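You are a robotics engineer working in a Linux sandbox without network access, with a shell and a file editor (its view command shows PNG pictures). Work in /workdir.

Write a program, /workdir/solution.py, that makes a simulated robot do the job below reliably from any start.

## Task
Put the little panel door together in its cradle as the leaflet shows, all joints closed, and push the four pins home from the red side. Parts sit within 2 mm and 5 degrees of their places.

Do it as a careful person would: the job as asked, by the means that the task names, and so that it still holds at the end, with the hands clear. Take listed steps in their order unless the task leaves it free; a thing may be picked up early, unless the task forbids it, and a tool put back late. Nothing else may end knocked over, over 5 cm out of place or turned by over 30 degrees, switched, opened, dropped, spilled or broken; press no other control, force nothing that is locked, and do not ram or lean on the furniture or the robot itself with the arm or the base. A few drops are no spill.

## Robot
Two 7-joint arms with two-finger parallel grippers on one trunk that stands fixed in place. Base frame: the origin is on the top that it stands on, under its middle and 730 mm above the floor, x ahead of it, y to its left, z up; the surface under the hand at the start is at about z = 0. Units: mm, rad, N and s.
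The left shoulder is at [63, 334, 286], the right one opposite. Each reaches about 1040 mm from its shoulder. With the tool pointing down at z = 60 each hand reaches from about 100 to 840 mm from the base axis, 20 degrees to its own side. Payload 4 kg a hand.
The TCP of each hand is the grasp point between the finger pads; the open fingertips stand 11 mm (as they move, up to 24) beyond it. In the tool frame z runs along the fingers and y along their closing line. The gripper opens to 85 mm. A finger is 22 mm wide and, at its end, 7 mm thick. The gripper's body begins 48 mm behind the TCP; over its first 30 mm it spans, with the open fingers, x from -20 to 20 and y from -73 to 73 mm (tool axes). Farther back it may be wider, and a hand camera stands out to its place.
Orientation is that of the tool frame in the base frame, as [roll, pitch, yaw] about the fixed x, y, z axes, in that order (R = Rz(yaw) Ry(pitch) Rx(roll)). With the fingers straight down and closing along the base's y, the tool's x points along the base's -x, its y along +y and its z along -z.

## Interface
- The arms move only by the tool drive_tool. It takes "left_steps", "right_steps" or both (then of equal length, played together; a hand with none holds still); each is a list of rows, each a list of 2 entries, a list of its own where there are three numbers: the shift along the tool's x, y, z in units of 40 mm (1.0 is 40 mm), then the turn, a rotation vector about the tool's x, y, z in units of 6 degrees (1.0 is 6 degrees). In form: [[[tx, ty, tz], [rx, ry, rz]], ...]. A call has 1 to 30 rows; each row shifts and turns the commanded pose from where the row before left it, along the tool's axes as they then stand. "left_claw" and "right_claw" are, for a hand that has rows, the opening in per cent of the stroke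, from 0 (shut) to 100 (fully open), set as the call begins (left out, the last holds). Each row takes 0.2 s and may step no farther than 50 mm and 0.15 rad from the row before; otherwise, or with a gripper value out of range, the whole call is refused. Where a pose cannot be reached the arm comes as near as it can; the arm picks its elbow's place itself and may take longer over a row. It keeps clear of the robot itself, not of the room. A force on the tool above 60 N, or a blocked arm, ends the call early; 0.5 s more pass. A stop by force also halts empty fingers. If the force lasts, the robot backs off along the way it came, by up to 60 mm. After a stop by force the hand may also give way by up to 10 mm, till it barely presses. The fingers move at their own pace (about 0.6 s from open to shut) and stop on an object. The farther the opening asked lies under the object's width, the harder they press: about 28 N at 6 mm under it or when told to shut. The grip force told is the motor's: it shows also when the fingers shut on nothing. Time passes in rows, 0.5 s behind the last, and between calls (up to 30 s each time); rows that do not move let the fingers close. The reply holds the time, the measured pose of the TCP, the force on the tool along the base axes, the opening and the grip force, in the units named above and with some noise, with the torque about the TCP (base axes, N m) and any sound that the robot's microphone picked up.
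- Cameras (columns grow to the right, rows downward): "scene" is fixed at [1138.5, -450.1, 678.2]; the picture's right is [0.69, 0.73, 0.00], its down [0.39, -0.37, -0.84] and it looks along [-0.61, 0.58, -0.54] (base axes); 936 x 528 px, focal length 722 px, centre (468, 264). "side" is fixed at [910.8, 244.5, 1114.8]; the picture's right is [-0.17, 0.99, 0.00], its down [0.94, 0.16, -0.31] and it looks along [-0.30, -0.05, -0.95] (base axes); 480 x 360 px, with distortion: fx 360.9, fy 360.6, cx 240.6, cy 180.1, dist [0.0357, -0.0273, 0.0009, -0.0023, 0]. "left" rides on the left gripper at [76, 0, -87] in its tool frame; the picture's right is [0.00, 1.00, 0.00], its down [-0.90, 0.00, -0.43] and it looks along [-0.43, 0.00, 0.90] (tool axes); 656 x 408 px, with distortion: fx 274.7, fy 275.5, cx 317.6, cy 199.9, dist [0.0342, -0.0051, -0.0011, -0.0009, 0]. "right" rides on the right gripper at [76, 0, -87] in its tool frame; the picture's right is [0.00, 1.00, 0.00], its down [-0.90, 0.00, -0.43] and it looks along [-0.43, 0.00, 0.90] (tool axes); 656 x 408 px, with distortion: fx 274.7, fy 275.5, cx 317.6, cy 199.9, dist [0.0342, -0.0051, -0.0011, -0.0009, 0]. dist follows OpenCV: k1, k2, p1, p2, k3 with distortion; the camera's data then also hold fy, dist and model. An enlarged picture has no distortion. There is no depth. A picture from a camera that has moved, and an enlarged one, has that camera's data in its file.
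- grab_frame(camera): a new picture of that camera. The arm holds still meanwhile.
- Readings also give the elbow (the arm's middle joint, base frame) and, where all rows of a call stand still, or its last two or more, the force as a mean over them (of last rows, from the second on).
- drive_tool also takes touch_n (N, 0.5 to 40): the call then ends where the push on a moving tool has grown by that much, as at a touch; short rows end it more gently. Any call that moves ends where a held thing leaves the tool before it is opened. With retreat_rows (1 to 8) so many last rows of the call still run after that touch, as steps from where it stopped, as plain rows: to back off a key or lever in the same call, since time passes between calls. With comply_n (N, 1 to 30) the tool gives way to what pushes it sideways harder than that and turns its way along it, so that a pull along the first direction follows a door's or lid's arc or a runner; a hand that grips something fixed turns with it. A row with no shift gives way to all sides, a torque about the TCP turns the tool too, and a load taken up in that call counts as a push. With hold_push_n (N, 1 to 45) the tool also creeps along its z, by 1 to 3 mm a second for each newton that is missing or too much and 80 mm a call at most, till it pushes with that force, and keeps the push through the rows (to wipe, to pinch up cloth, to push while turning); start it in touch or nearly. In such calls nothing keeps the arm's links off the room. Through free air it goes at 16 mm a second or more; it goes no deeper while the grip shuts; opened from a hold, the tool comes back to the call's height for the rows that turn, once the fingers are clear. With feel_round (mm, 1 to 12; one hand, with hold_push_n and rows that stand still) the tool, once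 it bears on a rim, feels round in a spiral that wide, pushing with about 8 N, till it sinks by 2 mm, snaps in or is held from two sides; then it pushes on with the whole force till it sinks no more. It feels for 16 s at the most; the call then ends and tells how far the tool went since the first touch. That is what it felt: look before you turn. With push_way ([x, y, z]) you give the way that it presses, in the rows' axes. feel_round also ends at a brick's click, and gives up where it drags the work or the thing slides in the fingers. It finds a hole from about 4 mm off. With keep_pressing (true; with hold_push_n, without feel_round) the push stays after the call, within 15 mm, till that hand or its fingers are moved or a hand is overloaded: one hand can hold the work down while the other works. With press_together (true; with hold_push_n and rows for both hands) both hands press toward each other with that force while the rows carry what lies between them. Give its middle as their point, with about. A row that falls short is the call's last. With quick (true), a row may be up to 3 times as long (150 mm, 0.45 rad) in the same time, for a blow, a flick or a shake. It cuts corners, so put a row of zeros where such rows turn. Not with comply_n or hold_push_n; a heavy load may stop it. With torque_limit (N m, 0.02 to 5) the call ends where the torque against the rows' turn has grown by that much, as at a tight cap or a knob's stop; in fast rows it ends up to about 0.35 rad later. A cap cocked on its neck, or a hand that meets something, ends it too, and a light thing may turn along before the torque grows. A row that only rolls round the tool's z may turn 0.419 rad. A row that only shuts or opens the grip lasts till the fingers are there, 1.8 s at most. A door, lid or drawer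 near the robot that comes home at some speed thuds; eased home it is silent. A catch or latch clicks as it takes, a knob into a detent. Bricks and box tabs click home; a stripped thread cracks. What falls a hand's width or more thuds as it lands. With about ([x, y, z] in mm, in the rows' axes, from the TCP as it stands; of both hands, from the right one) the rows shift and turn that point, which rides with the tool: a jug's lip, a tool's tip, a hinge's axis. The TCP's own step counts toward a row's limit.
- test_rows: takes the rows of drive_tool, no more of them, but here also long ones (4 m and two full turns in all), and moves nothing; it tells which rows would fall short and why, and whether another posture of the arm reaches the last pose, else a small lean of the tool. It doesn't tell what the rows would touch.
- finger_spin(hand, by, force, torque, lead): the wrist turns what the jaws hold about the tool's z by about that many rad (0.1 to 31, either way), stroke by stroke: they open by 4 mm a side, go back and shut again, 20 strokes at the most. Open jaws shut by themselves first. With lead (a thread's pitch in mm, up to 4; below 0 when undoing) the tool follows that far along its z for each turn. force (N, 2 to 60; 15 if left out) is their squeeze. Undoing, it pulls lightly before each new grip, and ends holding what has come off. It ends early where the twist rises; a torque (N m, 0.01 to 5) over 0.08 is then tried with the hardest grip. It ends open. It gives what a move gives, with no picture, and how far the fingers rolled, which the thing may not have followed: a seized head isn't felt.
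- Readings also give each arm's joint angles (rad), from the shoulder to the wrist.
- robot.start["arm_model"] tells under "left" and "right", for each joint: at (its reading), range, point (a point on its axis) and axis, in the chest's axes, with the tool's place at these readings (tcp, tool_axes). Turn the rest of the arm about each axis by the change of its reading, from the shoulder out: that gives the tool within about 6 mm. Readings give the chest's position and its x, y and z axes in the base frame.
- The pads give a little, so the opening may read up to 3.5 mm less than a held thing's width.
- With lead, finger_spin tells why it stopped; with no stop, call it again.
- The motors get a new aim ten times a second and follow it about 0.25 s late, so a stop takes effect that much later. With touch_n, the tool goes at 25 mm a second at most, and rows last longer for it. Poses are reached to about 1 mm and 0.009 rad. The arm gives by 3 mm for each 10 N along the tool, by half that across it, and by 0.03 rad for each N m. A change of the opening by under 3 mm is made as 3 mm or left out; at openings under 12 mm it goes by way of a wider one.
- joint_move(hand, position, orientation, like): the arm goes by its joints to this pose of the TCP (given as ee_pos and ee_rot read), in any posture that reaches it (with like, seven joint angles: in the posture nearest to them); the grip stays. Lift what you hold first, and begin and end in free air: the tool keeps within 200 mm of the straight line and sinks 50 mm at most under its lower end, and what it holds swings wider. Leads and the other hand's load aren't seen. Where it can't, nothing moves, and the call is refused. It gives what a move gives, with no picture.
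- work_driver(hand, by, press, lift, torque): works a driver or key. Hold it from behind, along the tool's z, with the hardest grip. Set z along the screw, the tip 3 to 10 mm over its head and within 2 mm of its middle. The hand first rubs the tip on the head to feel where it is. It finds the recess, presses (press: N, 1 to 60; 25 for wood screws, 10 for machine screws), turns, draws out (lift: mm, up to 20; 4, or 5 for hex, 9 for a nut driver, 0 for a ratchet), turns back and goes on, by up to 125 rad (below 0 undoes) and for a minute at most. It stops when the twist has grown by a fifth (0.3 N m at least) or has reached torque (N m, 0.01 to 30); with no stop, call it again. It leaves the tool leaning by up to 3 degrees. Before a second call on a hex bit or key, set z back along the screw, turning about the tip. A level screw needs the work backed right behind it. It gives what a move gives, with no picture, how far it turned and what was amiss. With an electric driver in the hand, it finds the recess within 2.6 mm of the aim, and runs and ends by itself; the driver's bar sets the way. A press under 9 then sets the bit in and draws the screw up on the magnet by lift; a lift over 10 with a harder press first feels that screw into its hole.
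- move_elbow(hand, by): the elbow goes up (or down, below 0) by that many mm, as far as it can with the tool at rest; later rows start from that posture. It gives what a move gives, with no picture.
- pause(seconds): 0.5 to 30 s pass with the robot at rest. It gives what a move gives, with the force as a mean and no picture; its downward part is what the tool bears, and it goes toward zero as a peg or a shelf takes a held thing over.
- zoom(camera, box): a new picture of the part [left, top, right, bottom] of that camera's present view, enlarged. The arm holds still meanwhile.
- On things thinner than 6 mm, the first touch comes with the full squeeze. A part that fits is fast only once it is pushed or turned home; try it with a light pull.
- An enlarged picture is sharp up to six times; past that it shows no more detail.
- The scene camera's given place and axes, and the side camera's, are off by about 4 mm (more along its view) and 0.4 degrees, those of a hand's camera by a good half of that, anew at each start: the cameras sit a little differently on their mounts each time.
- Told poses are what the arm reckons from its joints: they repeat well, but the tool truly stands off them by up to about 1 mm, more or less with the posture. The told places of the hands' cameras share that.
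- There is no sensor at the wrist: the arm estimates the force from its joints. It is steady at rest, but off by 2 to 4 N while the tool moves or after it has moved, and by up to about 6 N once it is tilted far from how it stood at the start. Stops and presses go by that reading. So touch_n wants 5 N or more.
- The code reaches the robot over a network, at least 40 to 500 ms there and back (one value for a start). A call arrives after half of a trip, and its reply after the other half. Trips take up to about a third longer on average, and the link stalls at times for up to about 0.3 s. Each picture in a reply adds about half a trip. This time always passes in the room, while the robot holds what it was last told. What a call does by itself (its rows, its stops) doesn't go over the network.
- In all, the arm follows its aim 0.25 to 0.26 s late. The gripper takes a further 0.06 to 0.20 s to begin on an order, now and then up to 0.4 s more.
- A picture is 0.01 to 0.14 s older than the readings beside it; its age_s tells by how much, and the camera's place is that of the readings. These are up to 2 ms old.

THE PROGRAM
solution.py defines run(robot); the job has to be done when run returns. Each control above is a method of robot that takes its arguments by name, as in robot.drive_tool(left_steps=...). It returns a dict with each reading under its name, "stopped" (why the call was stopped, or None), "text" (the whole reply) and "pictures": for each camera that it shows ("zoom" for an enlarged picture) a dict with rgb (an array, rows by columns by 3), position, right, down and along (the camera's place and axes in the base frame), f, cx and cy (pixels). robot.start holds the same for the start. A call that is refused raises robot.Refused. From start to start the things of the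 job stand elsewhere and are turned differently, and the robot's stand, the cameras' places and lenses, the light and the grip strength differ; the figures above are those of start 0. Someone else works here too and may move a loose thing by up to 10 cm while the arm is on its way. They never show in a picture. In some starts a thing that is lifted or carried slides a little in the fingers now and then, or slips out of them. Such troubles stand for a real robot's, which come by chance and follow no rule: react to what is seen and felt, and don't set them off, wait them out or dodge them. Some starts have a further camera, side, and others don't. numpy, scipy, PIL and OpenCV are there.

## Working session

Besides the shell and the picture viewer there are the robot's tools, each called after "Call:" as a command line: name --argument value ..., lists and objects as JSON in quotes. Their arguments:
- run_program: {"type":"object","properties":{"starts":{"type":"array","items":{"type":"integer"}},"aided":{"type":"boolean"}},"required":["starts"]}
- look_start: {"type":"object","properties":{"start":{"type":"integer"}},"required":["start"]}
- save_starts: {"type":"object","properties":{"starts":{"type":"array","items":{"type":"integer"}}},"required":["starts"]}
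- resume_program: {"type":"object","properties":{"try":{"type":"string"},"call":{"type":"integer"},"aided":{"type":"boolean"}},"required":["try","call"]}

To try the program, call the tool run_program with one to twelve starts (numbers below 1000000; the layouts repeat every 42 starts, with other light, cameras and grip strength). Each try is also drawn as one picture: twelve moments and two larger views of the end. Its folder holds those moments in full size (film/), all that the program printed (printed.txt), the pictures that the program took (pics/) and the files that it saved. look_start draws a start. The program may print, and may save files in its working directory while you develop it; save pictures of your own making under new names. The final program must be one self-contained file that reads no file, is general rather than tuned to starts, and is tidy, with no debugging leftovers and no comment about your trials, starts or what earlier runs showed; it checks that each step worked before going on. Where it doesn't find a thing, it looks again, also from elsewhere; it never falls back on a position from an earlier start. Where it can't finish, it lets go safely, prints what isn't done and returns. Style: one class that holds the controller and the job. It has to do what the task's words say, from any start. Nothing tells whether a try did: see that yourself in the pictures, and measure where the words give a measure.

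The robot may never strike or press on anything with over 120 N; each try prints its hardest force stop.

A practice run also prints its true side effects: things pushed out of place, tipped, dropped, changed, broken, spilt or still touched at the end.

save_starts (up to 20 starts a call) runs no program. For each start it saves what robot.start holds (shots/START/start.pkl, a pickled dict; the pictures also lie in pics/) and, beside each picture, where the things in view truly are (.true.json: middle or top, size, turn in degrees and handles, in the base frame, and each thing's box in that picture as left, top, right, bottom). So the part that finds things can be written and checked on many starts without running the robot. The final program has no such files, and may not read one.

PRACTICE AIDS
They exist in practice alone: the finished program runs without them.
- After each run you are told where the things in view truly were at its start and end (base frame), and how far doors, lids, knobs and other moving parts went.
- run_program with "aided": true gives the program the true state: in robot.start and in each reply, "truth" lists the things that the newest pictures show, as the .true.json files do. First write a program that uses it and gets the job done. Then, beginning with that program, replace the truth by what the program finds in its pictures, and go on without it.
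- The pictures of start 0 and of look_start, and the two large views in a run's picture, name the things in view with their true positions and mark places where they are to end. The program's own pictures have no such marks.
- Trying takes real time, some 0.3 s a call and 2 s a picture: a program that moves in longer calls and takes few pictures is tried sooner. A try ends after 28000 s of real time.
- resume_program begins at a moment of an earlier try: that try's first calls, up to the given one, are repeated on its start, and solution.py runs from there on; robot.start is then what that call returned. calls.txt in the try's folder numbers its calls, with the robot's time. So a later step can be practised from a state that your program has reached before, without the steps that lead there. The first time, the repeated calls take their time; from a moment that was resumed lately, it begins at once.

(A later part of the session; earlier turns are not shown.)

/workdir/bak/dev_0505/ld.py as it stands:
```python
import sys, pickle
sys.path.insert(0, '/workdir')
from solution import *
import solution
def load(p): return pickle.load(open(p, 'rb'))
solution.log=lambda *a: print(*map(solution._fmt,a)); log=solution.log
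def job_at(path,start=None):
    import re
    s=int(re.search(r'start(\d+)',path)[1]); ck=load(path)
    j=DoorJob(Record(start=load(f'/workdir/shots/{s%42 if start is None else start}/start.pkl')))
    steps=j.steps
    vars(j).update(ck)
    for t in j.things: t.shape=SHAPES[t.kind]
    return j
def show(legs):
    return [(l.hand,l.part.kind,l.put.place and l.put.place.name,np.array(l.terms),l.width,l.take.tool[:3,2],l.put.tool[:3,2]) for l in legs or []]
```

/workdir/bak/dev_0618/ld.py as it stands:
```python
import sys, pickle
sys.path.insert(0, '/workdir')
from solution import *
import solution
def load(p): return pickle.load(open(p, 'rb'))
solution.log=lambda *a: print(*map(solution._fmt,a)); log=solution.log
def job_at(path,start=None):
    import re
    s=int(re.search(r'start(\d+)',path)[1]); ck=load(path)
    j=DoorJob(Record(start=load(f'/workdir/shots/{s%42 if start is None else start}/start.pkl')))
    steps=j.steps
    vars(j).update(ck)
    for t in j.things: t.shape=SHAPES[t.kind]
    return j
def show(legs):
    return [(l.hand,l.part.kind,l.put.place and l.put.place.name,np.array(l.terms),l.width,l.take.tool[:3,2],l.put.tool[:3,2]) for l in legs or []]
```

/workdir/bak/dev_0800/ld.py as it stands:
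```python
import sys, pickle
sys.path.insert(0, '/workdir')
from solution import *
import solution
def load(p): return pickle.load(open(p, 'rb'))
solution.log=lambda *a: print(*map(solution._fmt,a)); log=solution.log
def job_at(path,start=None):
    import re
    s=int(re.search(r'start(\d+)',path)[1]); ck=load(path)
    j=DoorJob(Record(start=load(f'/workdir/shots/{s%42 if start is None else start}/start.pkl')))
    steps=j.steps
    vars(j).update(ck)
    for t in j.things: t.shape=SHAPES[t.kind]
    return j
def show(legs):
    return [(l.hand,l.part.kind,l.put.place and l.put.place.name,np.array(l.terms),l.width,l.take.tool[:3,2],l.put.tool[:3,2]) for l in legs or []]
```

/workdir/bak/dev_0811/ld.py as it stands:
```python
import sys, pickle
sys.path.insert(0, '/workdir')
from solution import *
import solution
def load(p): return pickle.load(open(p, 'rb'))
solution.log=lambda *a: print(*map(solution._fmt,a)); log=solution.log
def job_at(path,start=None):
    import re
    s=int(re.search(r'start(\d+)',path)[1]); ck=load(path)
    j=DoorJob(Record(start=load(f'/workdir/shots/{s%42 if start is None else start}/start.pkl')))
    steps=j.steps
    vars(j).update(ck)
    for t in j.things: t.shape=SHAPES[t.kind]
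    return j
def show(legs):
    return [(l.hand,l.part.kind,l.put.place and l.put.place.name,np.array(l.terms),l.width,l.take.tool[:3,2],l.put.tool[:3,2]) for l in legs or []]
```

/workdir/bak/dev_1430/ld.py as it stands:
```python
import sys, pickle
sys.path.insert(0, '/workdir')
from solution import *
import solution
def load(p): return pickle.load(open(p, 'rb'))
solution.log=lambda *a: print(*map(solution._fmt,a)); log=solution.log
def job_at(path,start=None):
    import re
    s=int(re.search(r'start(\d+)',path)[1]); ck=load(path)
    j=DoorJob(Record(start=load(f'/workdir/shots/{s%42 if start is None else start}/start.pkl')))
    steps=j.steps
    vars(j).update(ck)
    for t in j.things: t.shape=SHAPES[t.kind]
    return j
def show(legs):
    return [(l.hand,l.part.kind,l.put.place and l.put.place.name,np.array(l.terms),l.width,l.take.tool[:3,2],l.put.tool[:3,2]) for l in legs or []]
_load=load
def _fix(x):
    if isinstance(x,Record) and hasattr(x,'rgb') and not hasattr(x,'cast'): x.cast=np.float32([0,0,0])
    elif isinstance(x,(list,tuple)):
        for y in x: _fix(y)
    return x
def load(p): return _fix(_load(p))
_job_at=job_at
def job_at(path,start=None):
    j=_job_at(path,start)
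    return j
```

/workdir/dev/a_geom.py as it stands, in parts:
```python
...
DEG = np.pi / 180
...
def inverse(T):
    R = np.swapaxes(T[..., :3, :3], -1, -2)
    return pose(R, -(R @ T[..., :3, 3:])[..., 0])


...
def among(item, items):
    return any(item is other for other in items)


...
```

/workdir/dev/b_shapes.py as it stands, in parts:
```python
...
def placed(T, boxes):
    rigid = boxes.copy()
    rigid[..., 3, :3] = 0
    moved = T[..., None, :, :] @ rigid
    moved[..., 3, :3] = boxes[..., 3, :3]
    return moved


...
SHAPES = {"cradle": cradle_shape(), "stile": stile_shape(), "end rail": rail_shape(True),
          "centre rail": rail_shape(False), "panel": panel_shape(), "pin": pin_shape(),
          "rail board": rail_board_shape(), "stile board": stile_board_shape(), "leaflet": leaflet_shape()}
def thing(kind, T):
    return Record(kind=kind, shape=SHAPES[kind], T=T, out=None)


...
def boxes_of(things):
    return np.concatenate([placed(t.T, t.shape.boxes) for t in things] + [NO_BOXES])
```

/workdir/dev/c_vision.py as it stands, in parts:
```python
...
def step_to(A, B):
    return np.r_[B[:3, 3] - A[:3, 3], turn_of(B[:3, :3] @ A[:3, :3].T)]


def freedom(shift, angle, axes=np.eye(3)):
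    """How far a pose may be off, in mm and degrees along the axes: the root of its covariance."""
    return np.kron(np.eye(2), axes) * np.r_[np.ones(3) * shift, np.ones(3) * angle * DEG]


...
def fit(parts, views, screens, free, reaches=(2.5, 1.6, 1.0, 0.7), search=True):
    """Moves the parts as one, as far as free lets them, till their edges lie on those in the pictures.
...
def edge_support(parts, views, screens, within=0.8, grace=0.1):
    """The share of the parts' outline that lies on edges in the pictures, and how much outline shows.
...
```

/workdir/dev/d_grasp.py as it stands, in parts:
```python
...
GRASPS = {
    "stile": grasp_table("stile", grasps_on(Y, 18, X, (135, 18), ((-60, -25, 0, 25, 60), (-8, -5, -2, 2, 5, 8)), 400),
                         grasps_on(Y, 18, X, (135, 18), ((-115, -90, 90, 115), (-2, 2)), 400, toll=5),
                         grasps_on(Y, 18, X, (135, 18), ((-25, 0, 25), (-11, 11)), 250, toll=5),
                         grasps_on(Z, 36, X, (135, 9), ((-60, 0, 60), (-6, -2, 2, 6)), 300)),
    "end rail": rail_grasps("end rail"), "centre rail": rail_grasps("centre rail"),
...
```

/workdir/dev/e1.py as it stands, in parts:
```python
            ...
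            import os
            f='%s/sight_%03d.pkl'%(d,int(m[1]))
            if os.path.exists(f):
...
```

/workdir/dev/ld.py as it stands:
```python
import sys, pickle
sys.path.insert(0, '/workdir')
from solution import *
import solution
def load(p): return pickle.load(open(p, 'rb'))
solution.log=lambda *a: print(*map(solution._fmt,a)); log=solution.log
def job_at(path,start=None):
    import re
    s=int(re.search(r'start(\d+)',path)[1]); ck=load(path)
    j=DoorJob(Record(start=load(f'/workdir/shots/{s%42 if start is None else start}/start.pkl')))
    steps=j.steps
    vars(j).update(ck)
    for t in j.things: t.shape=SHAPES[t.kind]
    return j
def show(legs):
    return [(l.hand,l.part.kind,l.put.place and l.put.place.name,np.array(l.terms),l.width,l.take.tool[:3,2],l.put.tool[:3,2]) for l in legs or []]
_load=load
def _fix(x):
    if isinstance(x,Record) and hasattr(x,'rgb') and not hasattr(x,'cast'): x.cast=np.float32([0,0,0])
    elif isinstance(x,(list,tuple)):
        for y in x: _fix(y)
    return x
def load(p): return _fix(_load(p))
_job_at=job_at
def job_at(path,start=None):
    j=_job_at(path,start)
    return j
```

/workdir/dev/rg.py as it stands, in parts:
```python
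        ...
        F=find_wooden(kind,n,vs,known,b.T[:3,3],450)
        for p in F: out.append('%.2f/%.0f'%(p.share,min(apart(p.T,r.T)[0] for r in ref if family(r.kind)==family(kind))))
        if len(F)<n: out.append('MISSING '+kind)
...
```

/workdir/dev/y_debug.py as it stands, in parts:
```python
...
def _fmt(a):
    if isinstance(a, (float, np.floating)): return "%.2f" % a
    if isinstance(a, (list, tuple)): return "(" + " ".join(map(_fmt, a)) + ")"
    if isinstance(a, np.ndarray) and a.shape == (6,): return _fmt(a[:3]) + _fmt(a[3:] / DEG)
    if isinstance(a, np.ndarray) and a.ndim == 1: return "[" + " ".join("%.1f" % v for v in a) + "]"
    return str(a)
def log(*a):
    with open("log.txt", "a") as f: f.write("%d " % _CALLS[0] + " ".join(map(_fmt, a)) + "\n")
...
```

```bash
cd /workdir && grep -E "^[0-9]+ +(door|scene)" runs/034_start62/log.txt | cut -c1-100 | awk '$1<700' | head -120; cd dev; python3 -c "
from ld import *
import glob
for f in sorted(glob.glob('/workdir/runs/034_start62/ck_*.pkl'),key=lambda f:int(f.split('_')[-1][:-4])):
    c=load(f); T=c['cradle'].T; print(f[-8:],T[:3,3],T[2,:2]/DEG,np.arctan2(T[1,0],T[0,0])/DEG, [ (inverse(T)@p.part.T)[:3,3] for s in c['steps'][:1] for p in s if p.part], c['mount_fix']['right'][:3,3], c['mount_fix']['left'][:3,3])
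"
```

```text
90   door [-0.1 0.3 -0.1][0.0 -0.0 0.0] (0.60 142.62) False
90   scene [0.0 5.7 -12.2][0.1 0.1 -0.0] 0.77 395.10
93   door [-0.0 -0.1 0.1][0.0 0.0 0.0] (0.72 165.73) False
93   scene [-0.1 0.3 -0.4][-0.0 -0.0 -0.0] 0.79 351.90
101   door [0.2 0.2 -0.2][0.0 0.0 -0.1] (0.82 161.29) False
101   scene [-0.4 0.2 -0.0][0.0 0.0 0.1] 0.79 323.34
105   door [-0.2 -0.3 0.3][-0.0 0.0 0.2] (0.84 508.12) False
105   scene [0.6 -0.3 0.2][-0.0 -0.1 -0.0] 0.81 528.61
121   scene [-1.0 -3.2 1.9][-0.2 -0.3 0.1] 0.82 289.62
156   door [-1.8 0.0 -0.8][-0.0 0.0 0.0] (0.85 314.22) False
156   scene [2.1 -0.5 1.2][-0.0 -0.1 -0.0] 0.85 377.14
159   door [-0.3 -0.1 0.1][-0.0 0.0 -0.1] (0.84 380.79) False
159   scene [0.6 -0.2 0.2][0.0 -0.0 0.1] 0.85 411.13
167   door [0.5 -0.0 -0.1][-0.0 -0.0 -0.0] (0.87 321.63) False
167   scene [-0.6 0.4 -0.1][-0.0 0.1 -0.0] 0.85 442.04
171   door [-0.9 -0.3 -0.5][0.1 0.1 0.0] (0.84 462.28) False
171   scene [0.6 0.7 0.1][-0.1 -0.0 -0.0] 0.84 602.47
195   scene [-0.2 -2.6 3.8][-0.0 -0.0 0.2] 0.89 302.14
219   door [1.0 0.5 0.1][-0.0 -0.0 -0.0] (0.87 357.87) False
219   scene [-0.7 -1.3 0.5][0.1 0.1 -0.0] 0.82 713.59
222   door [-0.4 0.1 0.3][-0.0 -0.0 -0.1] (0.82 348.58) False
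222   scene [0.4 -0.1 -0.4][0.0 -0.0 0.0] 0.81 703.49
231   door [0.6 -0.1 -0.4][0.0 -0.0 -0.0] (0.81 242.07) False
231   scene [-0.3 -0.5 0.9][-0.0 -0.1 0.1] 0.80 696.06
235   door [-0.6 -0.3 0.3][-0.0 -0.1 0.0] (0.79 452.51) False
235   scene [1.2 -0.3 0.2][-0.0 -0.0 -0.1] 0.80 799.22
258   scene [-2.9 -0.6 -0.4][-0.1 0.0 0.2] 0.87 373.50
288   door [1.5 -0.1 -1.6][-0.0 0.0 0.0] (0.79 342.18) False
288   scene [-1.7 0.5 1.2][0.0 -0.1 0.0] 0.82 759.22
291   door [0.1 0.1 -0.5][-0.0 -0.0 -0.0] (0.82 300.21) False
291   scene [-0.1 -0.1 0.5][0.0 0.0 0.0] 0.81 775.79
300   door [-0.1 0.3 -0.4][0.0 0.2 0.1] (0.84 204.66) False
300   scene [-1.0 1.4 -0.9][0.1 0.1 -0.1] 0.79 752.54
304   door [0.0 -0.7 -0.1][-0.1 0.0 0.0] (0.81 563.68) False
304   scene [0.5 -0.0 0.7][-0.0 -0.1 0.0] 0.80 925.14
330   door [0.6 0.5 1.3][0.0 -0.1 -0.0] (0.74 215.36) False
330   scene [-0.4 -0.9 -1.0][-0.0 0.1 0.1] 0.81 820.72
333   door [-0.2 0.2 1.0][0.0 -0.1 -0.0] (0.73 224.27) False
333   scene [0.2 -0.3 -0.9][-0.0 0.1 0.0] 0.81 838.73
341   door [-0.1 0.1 0.9][0.1 0.1 0.0] (0.83 235.84) False
341   scene [-0.0 -0.1 -0.9][-0.1 -0.0 -0.0] 0.82 777.94
345   door [0.4 -0.0 0.0][0.0 -0.1 -0.0] (0.77 571.45) False
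345   scene [-0.3 -0.2 0.1][-0.1 -0.0 0.0] 0.80 927.31
361   door [-0.1 0.3 0.3][0.0 -0.1 -0.0] (0.75 300.19) False
361   scene [0.2 -0.4 -0.1][-0.0 0.0 0.0] 0.83 631.56
364   door [0.0 -0.0 0.0][-0.0 0.0 0.0] (0.77 295.69) False
364   scene [0.2 -0.3 0.2][0.0 -0.0 0.0] 0.82 663.33
370   door [-0.1 -0.3 -0.5][-0.0 0.0 -0.0] (0.79 273.48) False
370   scene [0.1 0.5 0.5][0.1 -0.0 -0.0] 0.81 711.60
374   door [-0.2 0.1 0.0][-0.0 0.0 -0.0] (0.79 538.32) False
374   scene [0.3 -0.3 0.2][0.0 -0.0 0.0] 0.79 871.49
392   door [0.4 0.0 0.3][0.0 0.0 0.0] (0.93 112.59) False
392   scene [-0.5 0.3 -0.6][0.0 0.0 -0.0] 0.76 626.25
395   door [-0.1 -0.0 -0.0][0.0 0.0 0.0] (0.93 112.19) False
395   scene [0.1 -0.2 0.1][0.0 0.0 -0.0] 0.74 635.26
401   door [-0.1 0.1 0.2][0.0 -0.0 0.0] (0.80 134.39) False
401   scene [0.6 -0.8 0.7][-0.1 -0.1 0.0] 0.75 576.93
406   door [0.2 0.0 0.1][0.0 -0.0 -0.0] (0.86 129.96) False
406   scene [0.0 -0.1 -0.2][-0.0 -0.1 -0.0] 0.75 535.13
410   door [-0.2 -0.0 0.1][-0.0 0.2 0.1] (0.80 230.92) False
410   scene [-0.2 0.2 -0.3][0.1 0.1 -0.0] 0.78 642.29
427   door [-0.4 0.6 -1.1][-0.0 0.1 0.2] (0.85 342.00) False
427   scene [0.7 -1.1 1.4][0.0 -0.1 -0.2] 0.84 890.68
430   door [0.6 0.2 -0.1][0.1 0.1 -0.1] (0.87 311.28) False
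430   scene [-0.7 0.0 -0.1][-0.0 -0.1 0.1] 0.84 876.27
446   door [0.7 0.4 0.5][-0.0 -0.1 -0.2] (0.81 465.33) False
446   scene [-0.5 -1.0 -0.1][-0.0 0.0 0.3] 0.82 892.28
463   scene [-0.1 2.5 2.0][0.0 0.1 -0.1] 0.88 147.83
488   door [-2.9 -1.4 0.3][0.0 -0.1 -0.0] (0.56 398.21) False
488   scene [3.5 0.7 0.5][-0.0 0.0 -0.0] 0.83 315.13
491   door [1.0 -0.8 1.4][-0.0 -0.0 0.1] (0.51 387.64) False
491   scene [-0.6 0.2 -0.9][0.0 0.0 -0.1] 0.82 354.14
505   door [0.4 0.1 0.3][0.1 -0.1 -0.1] (0.51 390.02) False
505   scene [-1.1 1.5 -1.5][-0.0 -0.0 -0.1] 0.82 366.56
519   door [-0.8 -0.2 -0.4][-0.0 -0.0 -0.4] (0.52 391.72) False
519   scene [-0.3 0.1 0.2][0.0 0.0 0.0] 0.82 372.63
533   door [-0.2 0.1 0.3][-0.0 -0.0 -0.1] (0.52 390.06) False
533   scene [-0.1 -0.0 -0.3][0.0 0.0 -0.0] 0.84 366.80
547   door [-0.7 -0.4 0.0][-0.0 -0.0 -0.3] (0.53 386.89) False
547   scene [0.0 0.2 -0.1][0.0 0.0 -0.0] 0.84 371.50
561   door [-0.2 0.1 -0.3][-0.0 -0.0 -0.1] (0.52 388.37) False
561   scene [0.0 -0.2 0.3][0.0 0.0 -0.0] 0.83 374.60
578   scene [-0.2 -0.1 3.5][0.0 -0.1 0.2] 0.88 109.58
631   door [0.1 0.7 -4.2][0.2 0.1 -0.1] (0.75 438.74) False
631   scene [-1.1 1.0 2.5][-0.1 -0.1 0.0] 0.80 212.11
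634   door [0.3 0.3 -1.7][-0.1 -0.0 -0.1] (0.77 262.79) False
634   scene [0.1 -1.0 2.4][0.1 -0.0 0.1] 0.79 319.06
651   door [-0.1 -0.4 0.2][-0.0 0.1 0.1] (0.79 386.72) False
651   scene [0.5 -0.5 1.0][-0.2 0.1 -0.1] 0.82 546.85
673   door [-0.6 1.9 1.7][-0.1 -0.0 0.0] (0.80 180.58) False
673   scene [0.8 -1.9 -1.8][0.2 -0.1 0.0] 0.83 726.61
676   door [1.2 0.3 0.8][0.0 -0.0 -0.0] (0.79 173.00) False
676   scene [-1.4 -0.0 -1.1][-0.0 0.0 0.0] 0.82 668.94
698   door [0.9 1.0 0.6][0.1 -0.0 -0.2] (0.72 306.51) False
698   scene [-0.8 -0.5 -0.4][-0.1 0.1 0.2] 0.77 873.43
k_72.pkl [581.07 182.84   2.8 ] [-0.04 -0.08] 91.87084854121471 [] [-0.46 -0.55  2.52] [-0.74  1.62  3.94]
_105.pkl [580.96 182.9    2.89] [ 0.01 -0.07] 91.98999440903155 [array([-0., -0., 58.])] [-0.46 -0.55  2.52] [-0.74  1.62  3.94]
_139.pkl [580.96 182.9    2.89] [ 0.01 -0.07] 91.98999440903155 [array([-0., -0., 58.])] [-0.46 -0.55  2.52] [-0.74  1.62  3.94]
_177.pkl [578.43 182.48   1.61] [-0.01  0.05] 91.91705116815331 [array([-0.17, -0.06, 58.07])] [-0.46 -0.55  2.52] [-0.74  1.62  3.94]
_241.pkl [578.93 182.61   1.97] [-0.04 -0.06] 91.81109825576418 [array([-0.4 ,  0.11, 58.08])] [-0.46 -0.55  2.52] [-0.74  1.62  3.94]
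_311.pkl [580.51 182.22  -0.54] [-0.12  0.18] 91.8628196931262 [array([-0.46, -0.18, 58.08])] [-0.46 -0.55  2.52] [-0.74  1.62  3.94]
_345.pkl [581.23 182.98   2.66] [0.02 0.04] 91.86039406591468 [array([-0.53, -0.34, 58.17])] [-0.46 -0.55  2.52] [-0.74  1.62  3.94]
_374.pkl [580.77 183.04   2.55] [-0.03  0.05] 91.83829488692818 [array([-0.6 , -0.45, 58.14])] [-0.46 -0.55  2.52] [-0.74  1.62  3.94]
_410.pkl [580.88 183.07   3.21] [-0.03  0.18] 91.92627490839628 [array([-0.32, -0.6 , 58.24])] [-0.46 -0.55  2.52] [-0.74  1.62  3.94]
_446.pkl [581.76 184.32   2.47] [-0.03  0.3 ] 91.92736449557005 [array([-0.44, -0.24, 58.28])] [-0.46 -0.55  2.52] [-0.74  1.62  3.94]
_573.pkl [578.26 181.72   4.03] [-0.06  0.02] 91.05673913654996 [array([-0.41, -0.03, 57.89])] [-0.46 -0.55  2.52] [-0.74  1.62  3.94]
_614.pkl [578.26 181.72   4.03] [-0.06  0.02] 91.05673913654996 [array([-0.41, -0.03, 57.89])] [-0.46 -0.55  2.52] [-0.74  1.62  3.94]
_651.pkl [578.51 182.28  -1.59] [-0.02  0.24] 91.03576781043961 [array([-0.62, -0.13, 57.87])] [-0.46 -0.55  2.52] [-0.74  1.62  3.94]
_729.pkl [577.36 181.99  -1.68] [-0.19  0.09] 90.68417151748255 [array([-0.19, -0.21, 57.74])] [-0.46 -0.55  2.52] [-0.74  1.62  3.94]
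_804.pkl [578.54 183.3    1.98] [-0.24  0.03] 90.94757176815806 [array([-0.2 ,  0.01, 57.9 ])] [-0.46 -0.55  2.52] [-0.74  1.62  3.94]
```

```bash
cd /workdir/dev && cat > dz.py <<'E'
from ld import *
import glob
solution.log=lambda *a:None
for d in sorted(glob.glob('/workdir/runs/034_*'))[int(sys.argv[1])::2]:
    L=open(d+'/log.txt').read().split('\n')
    for l in L:
        w=l.split()
        if len(w)>2 and w[1]=='door' and w[2]!='found':
            sh=float(l.split('(')[1].split()[0])
            if sh<0.70:
                try: views,kind,T,th,tool,fr=load(d+'/sight_%03d.pkl'%int(w[0]))
                except Exception as e: print(d[-7:],w[0],'nofile',sh); continue
                th=[thing(*t) for t in th]; c=[t for t in th if t.kind=='cradle'][0]
                door=[c]+[t for t in th if t.kind in GRASPS and np.abs((inverse(c.T)@t.T)[:2,3]/(125,13)).max()<1]
                sc=np.concatenate([boxes_of([t for t in th if not among(t,door)]),placed(T,SHAPES[kind].boxes)])
                s0=edge_support(door,views[:1],sc); out=[]
                for f in (freedom(2.5,(0.15,0.15,0.3)),freedom((7,7,2.5),(0.1,0.1,1.4))):
                    tr=[thing(t.kind,t.T) for t in door]; fit(tr,views[:1],sc,f); s=edge_support(tr,views[:1],sc)[0]
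                    out.append('%.2f %s'%(s,solution._fmt(step_to(c.T,tr[0].T))))
                print(d[-7:],w[0],kind,'%.2f/%.0f'%s0,*out,flush=True)
E
(python3 dz.py 0 > /tmp/dz0.txt &  python3 dz.py 1 > /tmp/dz1.txt; wait); cat /tmp/dz0.txt /tmp/dz1.txt | cut -c1-170 | head -90
```

```text
start50 86 stile 0.67/157 0.67 [0.0 -0.0 -0.0][-0.0 -0.0 0.0] 0.67 [0.0 -0.0 -0.0][-0.0 -0.0 0.0]
start50 415 panel 0.65/116 0.65 [-0.1 -0.0 -0.0][0.0 0.0 0.0] 0.66 [-0.1 -0.0 0.0][0.0 0.0 0.0]
start57 84 stile 0.58/157 0.58 [0.0 -0.0 -0.0][0.0 -0.0 0.0] 0.58 [0.0 -0.0 -0.0][0.0 -0.0 0.0]
start57 87 stile 0.64/149 0.64 [-0.0 0.0 -0.0][0.0 0.1 0.0] 0.64 [-0.0 0.0 -0.0][0.0 0.0 0.0]
start57 403 pin 0.69/81 0.80 [-0.2 -0.3 -3.2][-0.1 0.0 -0.2] 0.78 [0.8 -0.0 -3.2][-0.0 0.0 -0.7]
start57 556 pin 0.69/711 0.69 [-0.0 0.0 0.1][-0.0 -0.0 -0.0] 0.69 [0.0 -0.0 0.1][-0.0 -0.0 -0.0]
start57 598 pin 0.69/702 0.69 [-0.0 0.1 0.1][0.0 0.0 -0.0] 0.70 [-0.0 0.0 0.0][0.0 0.0 0.0]
start57 609 pin 0.69/493 0.69 [0.0 -0.0 -0.0][0.0 -0.0 -0.0] 0.69 [0.0 -0.0 -0.0][0.0 -0.0 -0.0]
start57 612 pin 0.69/713 0.70 [-0.0 0.0 0.0][0.0 0.0 -0.0] 0.70 [-0.0 0.1 0.1][0.0 0.0 -0.0]
start57 623 pin 0.69/498 0.69 [0.0 0.0 0.0][0.0 -0.0 -0.0] 0.69 [0.0 0.0 0.0][0.0 -0.0 -0.0]
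start57 626 pin 0.69/714 0.69 [-0.0 0.0 0.1][0.0 0.0 0.0] 0.69 [-0.0 0.1 0.1][0.0 0.0 -0.0]
start57 642 pin 0.69/324 0.69 [0.0 0.0 -0.1][0.0 -0.0 -0.0] 0.68 [0.1 -0.0 -0.1][0.0 -0.0 -0.0]
start57 645 pin 0.67/657 0.67 [0.1 0.0 0.1][-0.0 -0.0 0.0] 0.67 [-0.0 0.0 0.1][-0.0 -0.0 -0.0]
start57 659 pin 0.67/659 0.67 [-0.1 0.0 0.1][0.0 0.0 0.0] 0.67 [-0.1 0.0 0.1][0.0 0.0 -0.0]
start57 678 pin 0.70/774 0.70 [-0.1 0.0 0.1][0.0 0.0 0.0] 0.70 [-0.0 -0.0 -0.1][0.0 0.0 -0.0]
start57 681 pin 0.70/706 0.70 [-0.0 0.0 -0.0][0.0 0.0 -0.0] 0.70 [-0.0 0.0 -0.1][0.0 0.0 0.0]
start57 692 pin 0.68/488 0.68 [0.0 -0.0 -0.1][0.0 -0.0 -0.0] 0.68 [0.0 0.0 -0.1][0.0 -0.0 -0.0]
start57 695 pin 0.69/711 0.69 [0.0 -0.0 -0.0][0.0 -0.0 -0.0] 0.69 [0.0 -0.0 -0.0][0.0 -0.0 0.0]
start57 713 pin 0.66/665 0.66 [0.0 0.0 0.1][0.0 -0.0 0.0] 0.66 [-0.0 0.0 0.1][-0.0 -0.0 0.0]
start57 732 pin 0.68/750 0.69 [0.0 -0.0 -0.1][0.0 0.0 -0.0] 0.69 [0.0 0.0 -0.0][0.0 0.0 0.0]
start57 735 pin 0.68/704 0.68 [0.0 -0.0 -0.0][0.0 -0.0 0.0] 0.68 [-0.0 0.0 0.0][0.0 -0.0 -0.0]
start57 746 pin 0.69/482 0.69 [-0.0 0.1 0.1][0.1 0.0 -0.0] 0.69 [-0.0 0.1 0.0][0.0 -0.0 -0.0]
start57 749 pin 0.69/715 0.69 [0.0 -0.0 -0.0][0.0 -0.0 0.0] 0.69 [0.0 0.0 -0.0][0.0 -0.0 -0.0]
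start57 760 pin 0.69/499 0.69 [-0.0 0.1 -0.0][0.1 0.0 -0.0] 0.69 [-0.0 0.1 0.0][0.0 -0.0 -0.0]
start57 763 pin 0.68/713 0.68 [0.0 0.0 0.1][0.0 -0.0 -0.0] 0.68 [0.0 0.1 0.1][0.0 -0.0 -0.0]
start57 774 pin 0.67/501 0.67 [-0.0 0.2 0.2][0.1 0.0 -0.0] 0.67 [-0.0 0.2 0.3][0.1 0.0 -0.0]
start57 777 pin 0.68/715 0.69 [0.0 0.1 0.1][0.0 0.0 -0.0] 0.69 [0.0 0.2 0.2][0.0 0.0 -0.0]
start57 788 pin 0.69/496 0.69 [-0.0 0.1 0.1][0.1 0.0 -0.0] 0.69 [-0.1 0.1 0.1][0.0 0.0 -0.0]
start57 791 pin 0.69/715 0.69 [0.0 0.0 0.0][0.0 -0.0 0.0] 0.69 [0.0 0.0 0.0][0.0 -0.0 0.0]
start57 806 pin 0.69/419 0.69 [0.1 0.1 0.3][0.0 0.0 -0.0] 0.69 [0.1 -0.1 0.1][-0.0 0.0 -0.0]
start59 89 nofile 0.19
start59 147 centre rail 0.69/458 0.69 [0.0 -0.0 0.2][0.0 -0.0 0.0] 0.69 [0.0 -0.0 0.2][0.0 -0.0 0.0]
start59 261 end rail 0.68/633 0.69 [0.0 -0.0 -0.0][-0.0 0.0 -0.0] 0.69 [0.0 -0.0 -0.0][-0.0 0.0 -0.0]
start59 483 pin 0.58/82 0.60 [-2.4 -3.2 -0.6][0.0 -0.0 -0.0] 0.57 [-1.5 -2.7 -1.8][-0.0 -0.0 -1.3]
start59 486 pin 0.63/105 0.64 [0.1 0.3 -0.0][0.0 -0.1 -0.1] 0.62 [-0.5 -1.1 -1.2][-0.0 -0.0 -0.7]
start61 88 stile 0.55/157 0.55 [0.0 0.0 -0.0][-0.0 -0.0 -0.0] 0.55 [0.0 0.0 -0.0][-0.0 -0.0 -0.0]
start61 91 stile 0.55/153 0.57 [-0.0 0.0 0.0][0.0 0.1 0.0] 0.57 [-0.0 0.0 0.0][0.0 0.0 0.0]
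start61 330 panel 0.66/331 0.67 [0.1 -0.0 0.2][0.0 -0.1 -0.0] 0.66 [0.0 -0.1 0.3][0.0 -0.0 -0.0]
start63 533 pin 0.70/225 0.70 [-0.0 -0.2 0.3][-0.0 0.0 0.0] 0.70 [-0.0 -0.2 0.3][-0.0 0.0 0.0]
start63 555 pin 0.68/264 0.68 [0.0 -0.0 -0.1][-0.1 -0.0 0.0] 0.68 [0.0 -0.1 0.0][-0.0 -0.0 0.0]
start65 84 stile 0.67/140 0.68 [-0.0 0.0 -0.0][-0.0 -0.0 0.0] 0.68 [-0.0 0.0 -0.0][-0.0 -0.0 0.0]
start65 87 stile 0.67/163 0.67 [0.0 0.0 0.0][-0.0 -0.0 -0.0] 0.67 [0.0 -0.0 0.0][-0.0 -0.0 -0.0]
start52 90 stile 0.69/139 0.69 [0.0 0.0 -0.0][-0.0 0.0 0.0] 0.69 [0.0 0.0 -0.0][-0.0 0.0 0.0]
start52 93 stile 0.69/151 0.70 [-0.0 -0.0 -0.0][-0.0 0.0 -0.0] 0.70 [-0.0 -0.0 -0.0][-0.0 0.0 -0.0]
start52 473 pin 0.64/78 0.64 [-0.2 0.2 -0.1][-0.0 0.0 -0.0] 0.66 [0.1 -0.8 0.6][0.0 -0.0 -0.2]
start52 476 pin 0.66/111 0.67 [0.0 -0.1 0.1][0.0 0.1 0.1] 0.65 [0.7 -1.8 0.7][0.0 0.0 0.2]
start52 496 pin 0.75/228 0.76 [-0.0 0.0 -0.0][0.0 -0.0 -0.1] 0.75 [-0.0 0.0 -0.0][0.0 -0.0 -0.1]
start52 499 pin 0.71/260 0.71 [0.1 -0.2 0.1][-0.0 -0.0 0.1] 0.67 [0.8 -0.5 -0.5][0.1 0.1 0.5]
start52 513 pin 0.72/259 0.72 [0.0 -0.0 -0.0][0.0 -0.0 0.0] 0.67 [0.8 -0.6 -0.3][0.1 0.1 0.5]
start58 416 pin 0.68/102 0.69 [0.1 0.5 -0.2][0.0 -0.0 -0.1] 0.67 [0.1 0.0 0.1][-0.0 -0.0 -0.3]
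start58 508 pin 0.66/556 0.66 [-0.0 -0.1 0.1][-0.0 0.0 0.0] 0.66 [-0.0 -0.0 0.4][-0.0 0.0 0.0]
start58 524 pin 0.68/611 0.68 [0.0 -0.0 -0.1][-0.0 -0.0 0.0] 0.68 [0.0 -0.0 -0.1][-0.0 -0.0 0.0]
start58 539 pin 0.66/175 0.75 [-0.2 0.2 0.6][0.0 0.0 0.0] 0.71 [-0.1 0.2 0.6][0.0 0.0 -0.0]
start58 542 pin 0.61/244 0.61 [-0.1 -0.0 0.1][-0.0 -0.0 -0.0] 0.61 [-0.0 -0.0 0.1][-0.0 -0.0 0.0]
start58 558 pin 0.66/281 0.67 [-0.2 -0.1 0.8][-0.1 -0.0 -0.0] 0.67 [-0.2 -0.1 0.8][-0.1 0.0 -0.0]
start58 564 pin 0.68/498 0.68 [0.1 0.0 0.0][0.0 -0.0 -0.0] 0.69 [0.3 0.0 -0.0][-0.0 -0.1 -0.0]
start60 145 end rail 0.64/251 0.63 [-0.0 0.2 -0.2][0.1 -0.0 -0.0] 0.64 [-0.2 0.3 -0.2][0.0 -0.0 -0.0]
start60 260 panel 0.68/242 0.69 [-0.0 -0.1 1.2][0.1 0.0 0.1] 0.69 [0.0 -0.1 1.2][0.0 -0.0 0.1]
start60 289 panel 0.64/325 0.63 [0.1 0.1 0.1][0.1 -0.1 0.0] 0.64 [0.1 0.1 0.1][0.0 -0.0 0.0]
start60 292 panel 0.64/331 0.64 [0.1 -0.0 0.1][0.0 -0.0 -0.0] 0.64 [0.1 -0.0 0.1][0.0 -0.0 0.0]
start60 476 pin 0.58/417 0.62 [0.3 0.2 2.0][0.2 -0.1 -0.1] 0.62 [0.4 0.0 2.2][0.2 -0.1 -0.0]
start60 492 pin 0.62/386 0.62 [-0.0 0.0 -0.3][-0.0 0.0 0.0] 0.62 [0.0 -0.1 0.6][0.0 -0.0 0.1]
start60 551 pin 0.61/340 0.67 [-0.2 0.1 0.5][-0.0 -0.0 -0.0] 0.67 [-0.2 0.1 0.4][-0.0 -0.0 -0.0]
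start60 567 pin 0.65/319 0.65 [-0.1 0.0 0.2][0.0 -0.0 0.0] 0.65 [-0.1 0.0 0.2][0.0 -0.0 0.0]
start62 90 stile 0.60/143 0.60 [0.0 0.0 -0.0][0.0 -0.0 0.0] 0.61 [0.0 0.0 -0.0][0.0 -0.0 0.0]
start62 488 pin 0.56/398 0.79 [-0.9 0.5 -4.2][0.0 0.2 -0.3] 0.79 [-0.8 0.5 -4.2][0.0 0.1 -0.3]
start62 491 pin 0.51/388 0.78 [-1.2 0.9 -5.6][0.1 0.1 -0.4] 0.61 [0.8 -3.0 -4.7][0.1 0.1 -0.8]
start62 505 pin 0.51/390 0.78 [-1.2 0.8 -5.7][0.0 0.1 -0.3] 0.63 [0.7 -3.1 -4.8][-0.0 0.1 -0.7]
start62 519 pin 0.52/392 0.77 [-1.2 0.9 -5.5][0.0 0.1 -0.4] 0.77 [-1.1 0.9 -5.5][0.0 0.1 -0.4]
start62 533 pin 0.51/390 0.77 [-1.2 0.8 -5.7][0.0 0.1 -0.3] 0.62 [0.9 -3.2 -4.7][-0.0 0.1 -0.7]
start62 547 pin 0.53/387 0.78 [-1.0 0.7 -5.3][0.0 0.1 -0.3] 0.61 [1.3 -3.5 -4.3][-0.0 0.1 -0.6]
start62 561 pin 0.52/388 0.76 [-0.5 0.3 -5.1][-0.0 0.0 -0.2] 0.77 [-0.6 0.5 -5.2][-0.0 0.0 -0.3]
start64 452 stile 0.68/160 0.69 [-0.1 -0.0 0.0][0.0 -0.0 0.1] 0.72 [-0.2 0.1 -0.1][0.0 -0.0 0.1]
start64 666 pin 0.67/557 0.67 [0.0 -0.1 0.4][0.0 -0.1 -0.0] 0.67 [-0.0 -0.0 0.2][0.0 -0.1 -0.0]
start64 669 pin 0.67/572 0.67 [-0.0 -0.1 0.5][0.0 -0.2 -0.1] 0.67 [-0.0 -0.0 0.3][0.0 -0.1 -0.0]
start64 696 pin 0.68/753 0.68 [-0.0 0.0 -0.0][-0.0 0.0 0.0] 0.68 [-0.0 0.0 -0.0][-0.0 0.0 -0.0]
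start67 110 stile 0.69/164 0.69 [0.0 0.0 -0.0][0.0 -0.0 0.0] 0.69 [-0.0 -0.0 -0.0][0.0 0.0 -0.0]
start67 176 end rail 0.66/150 0.65 [-0.0 -0.0 0.1][-0.0 -0.0 -0.0] 0.65 [-0.0 -0.0 0.0][-0.0 -0.0 0.0]
start67 483 pin 0.67/677 0.67 [-0.0 0.0 -0.0][0.0 0.0 0.0] 0.71 [2.6 -0.3 -1.1][0.3 -0.2 0.1]
start67 486 pin 0.64/756 0.72 [2.5 -0.1 -1.2][0.5 -0.1 0.1] 0.71 [2.4 -0.1 -0.9][0.3 -0.1 0.1]
```

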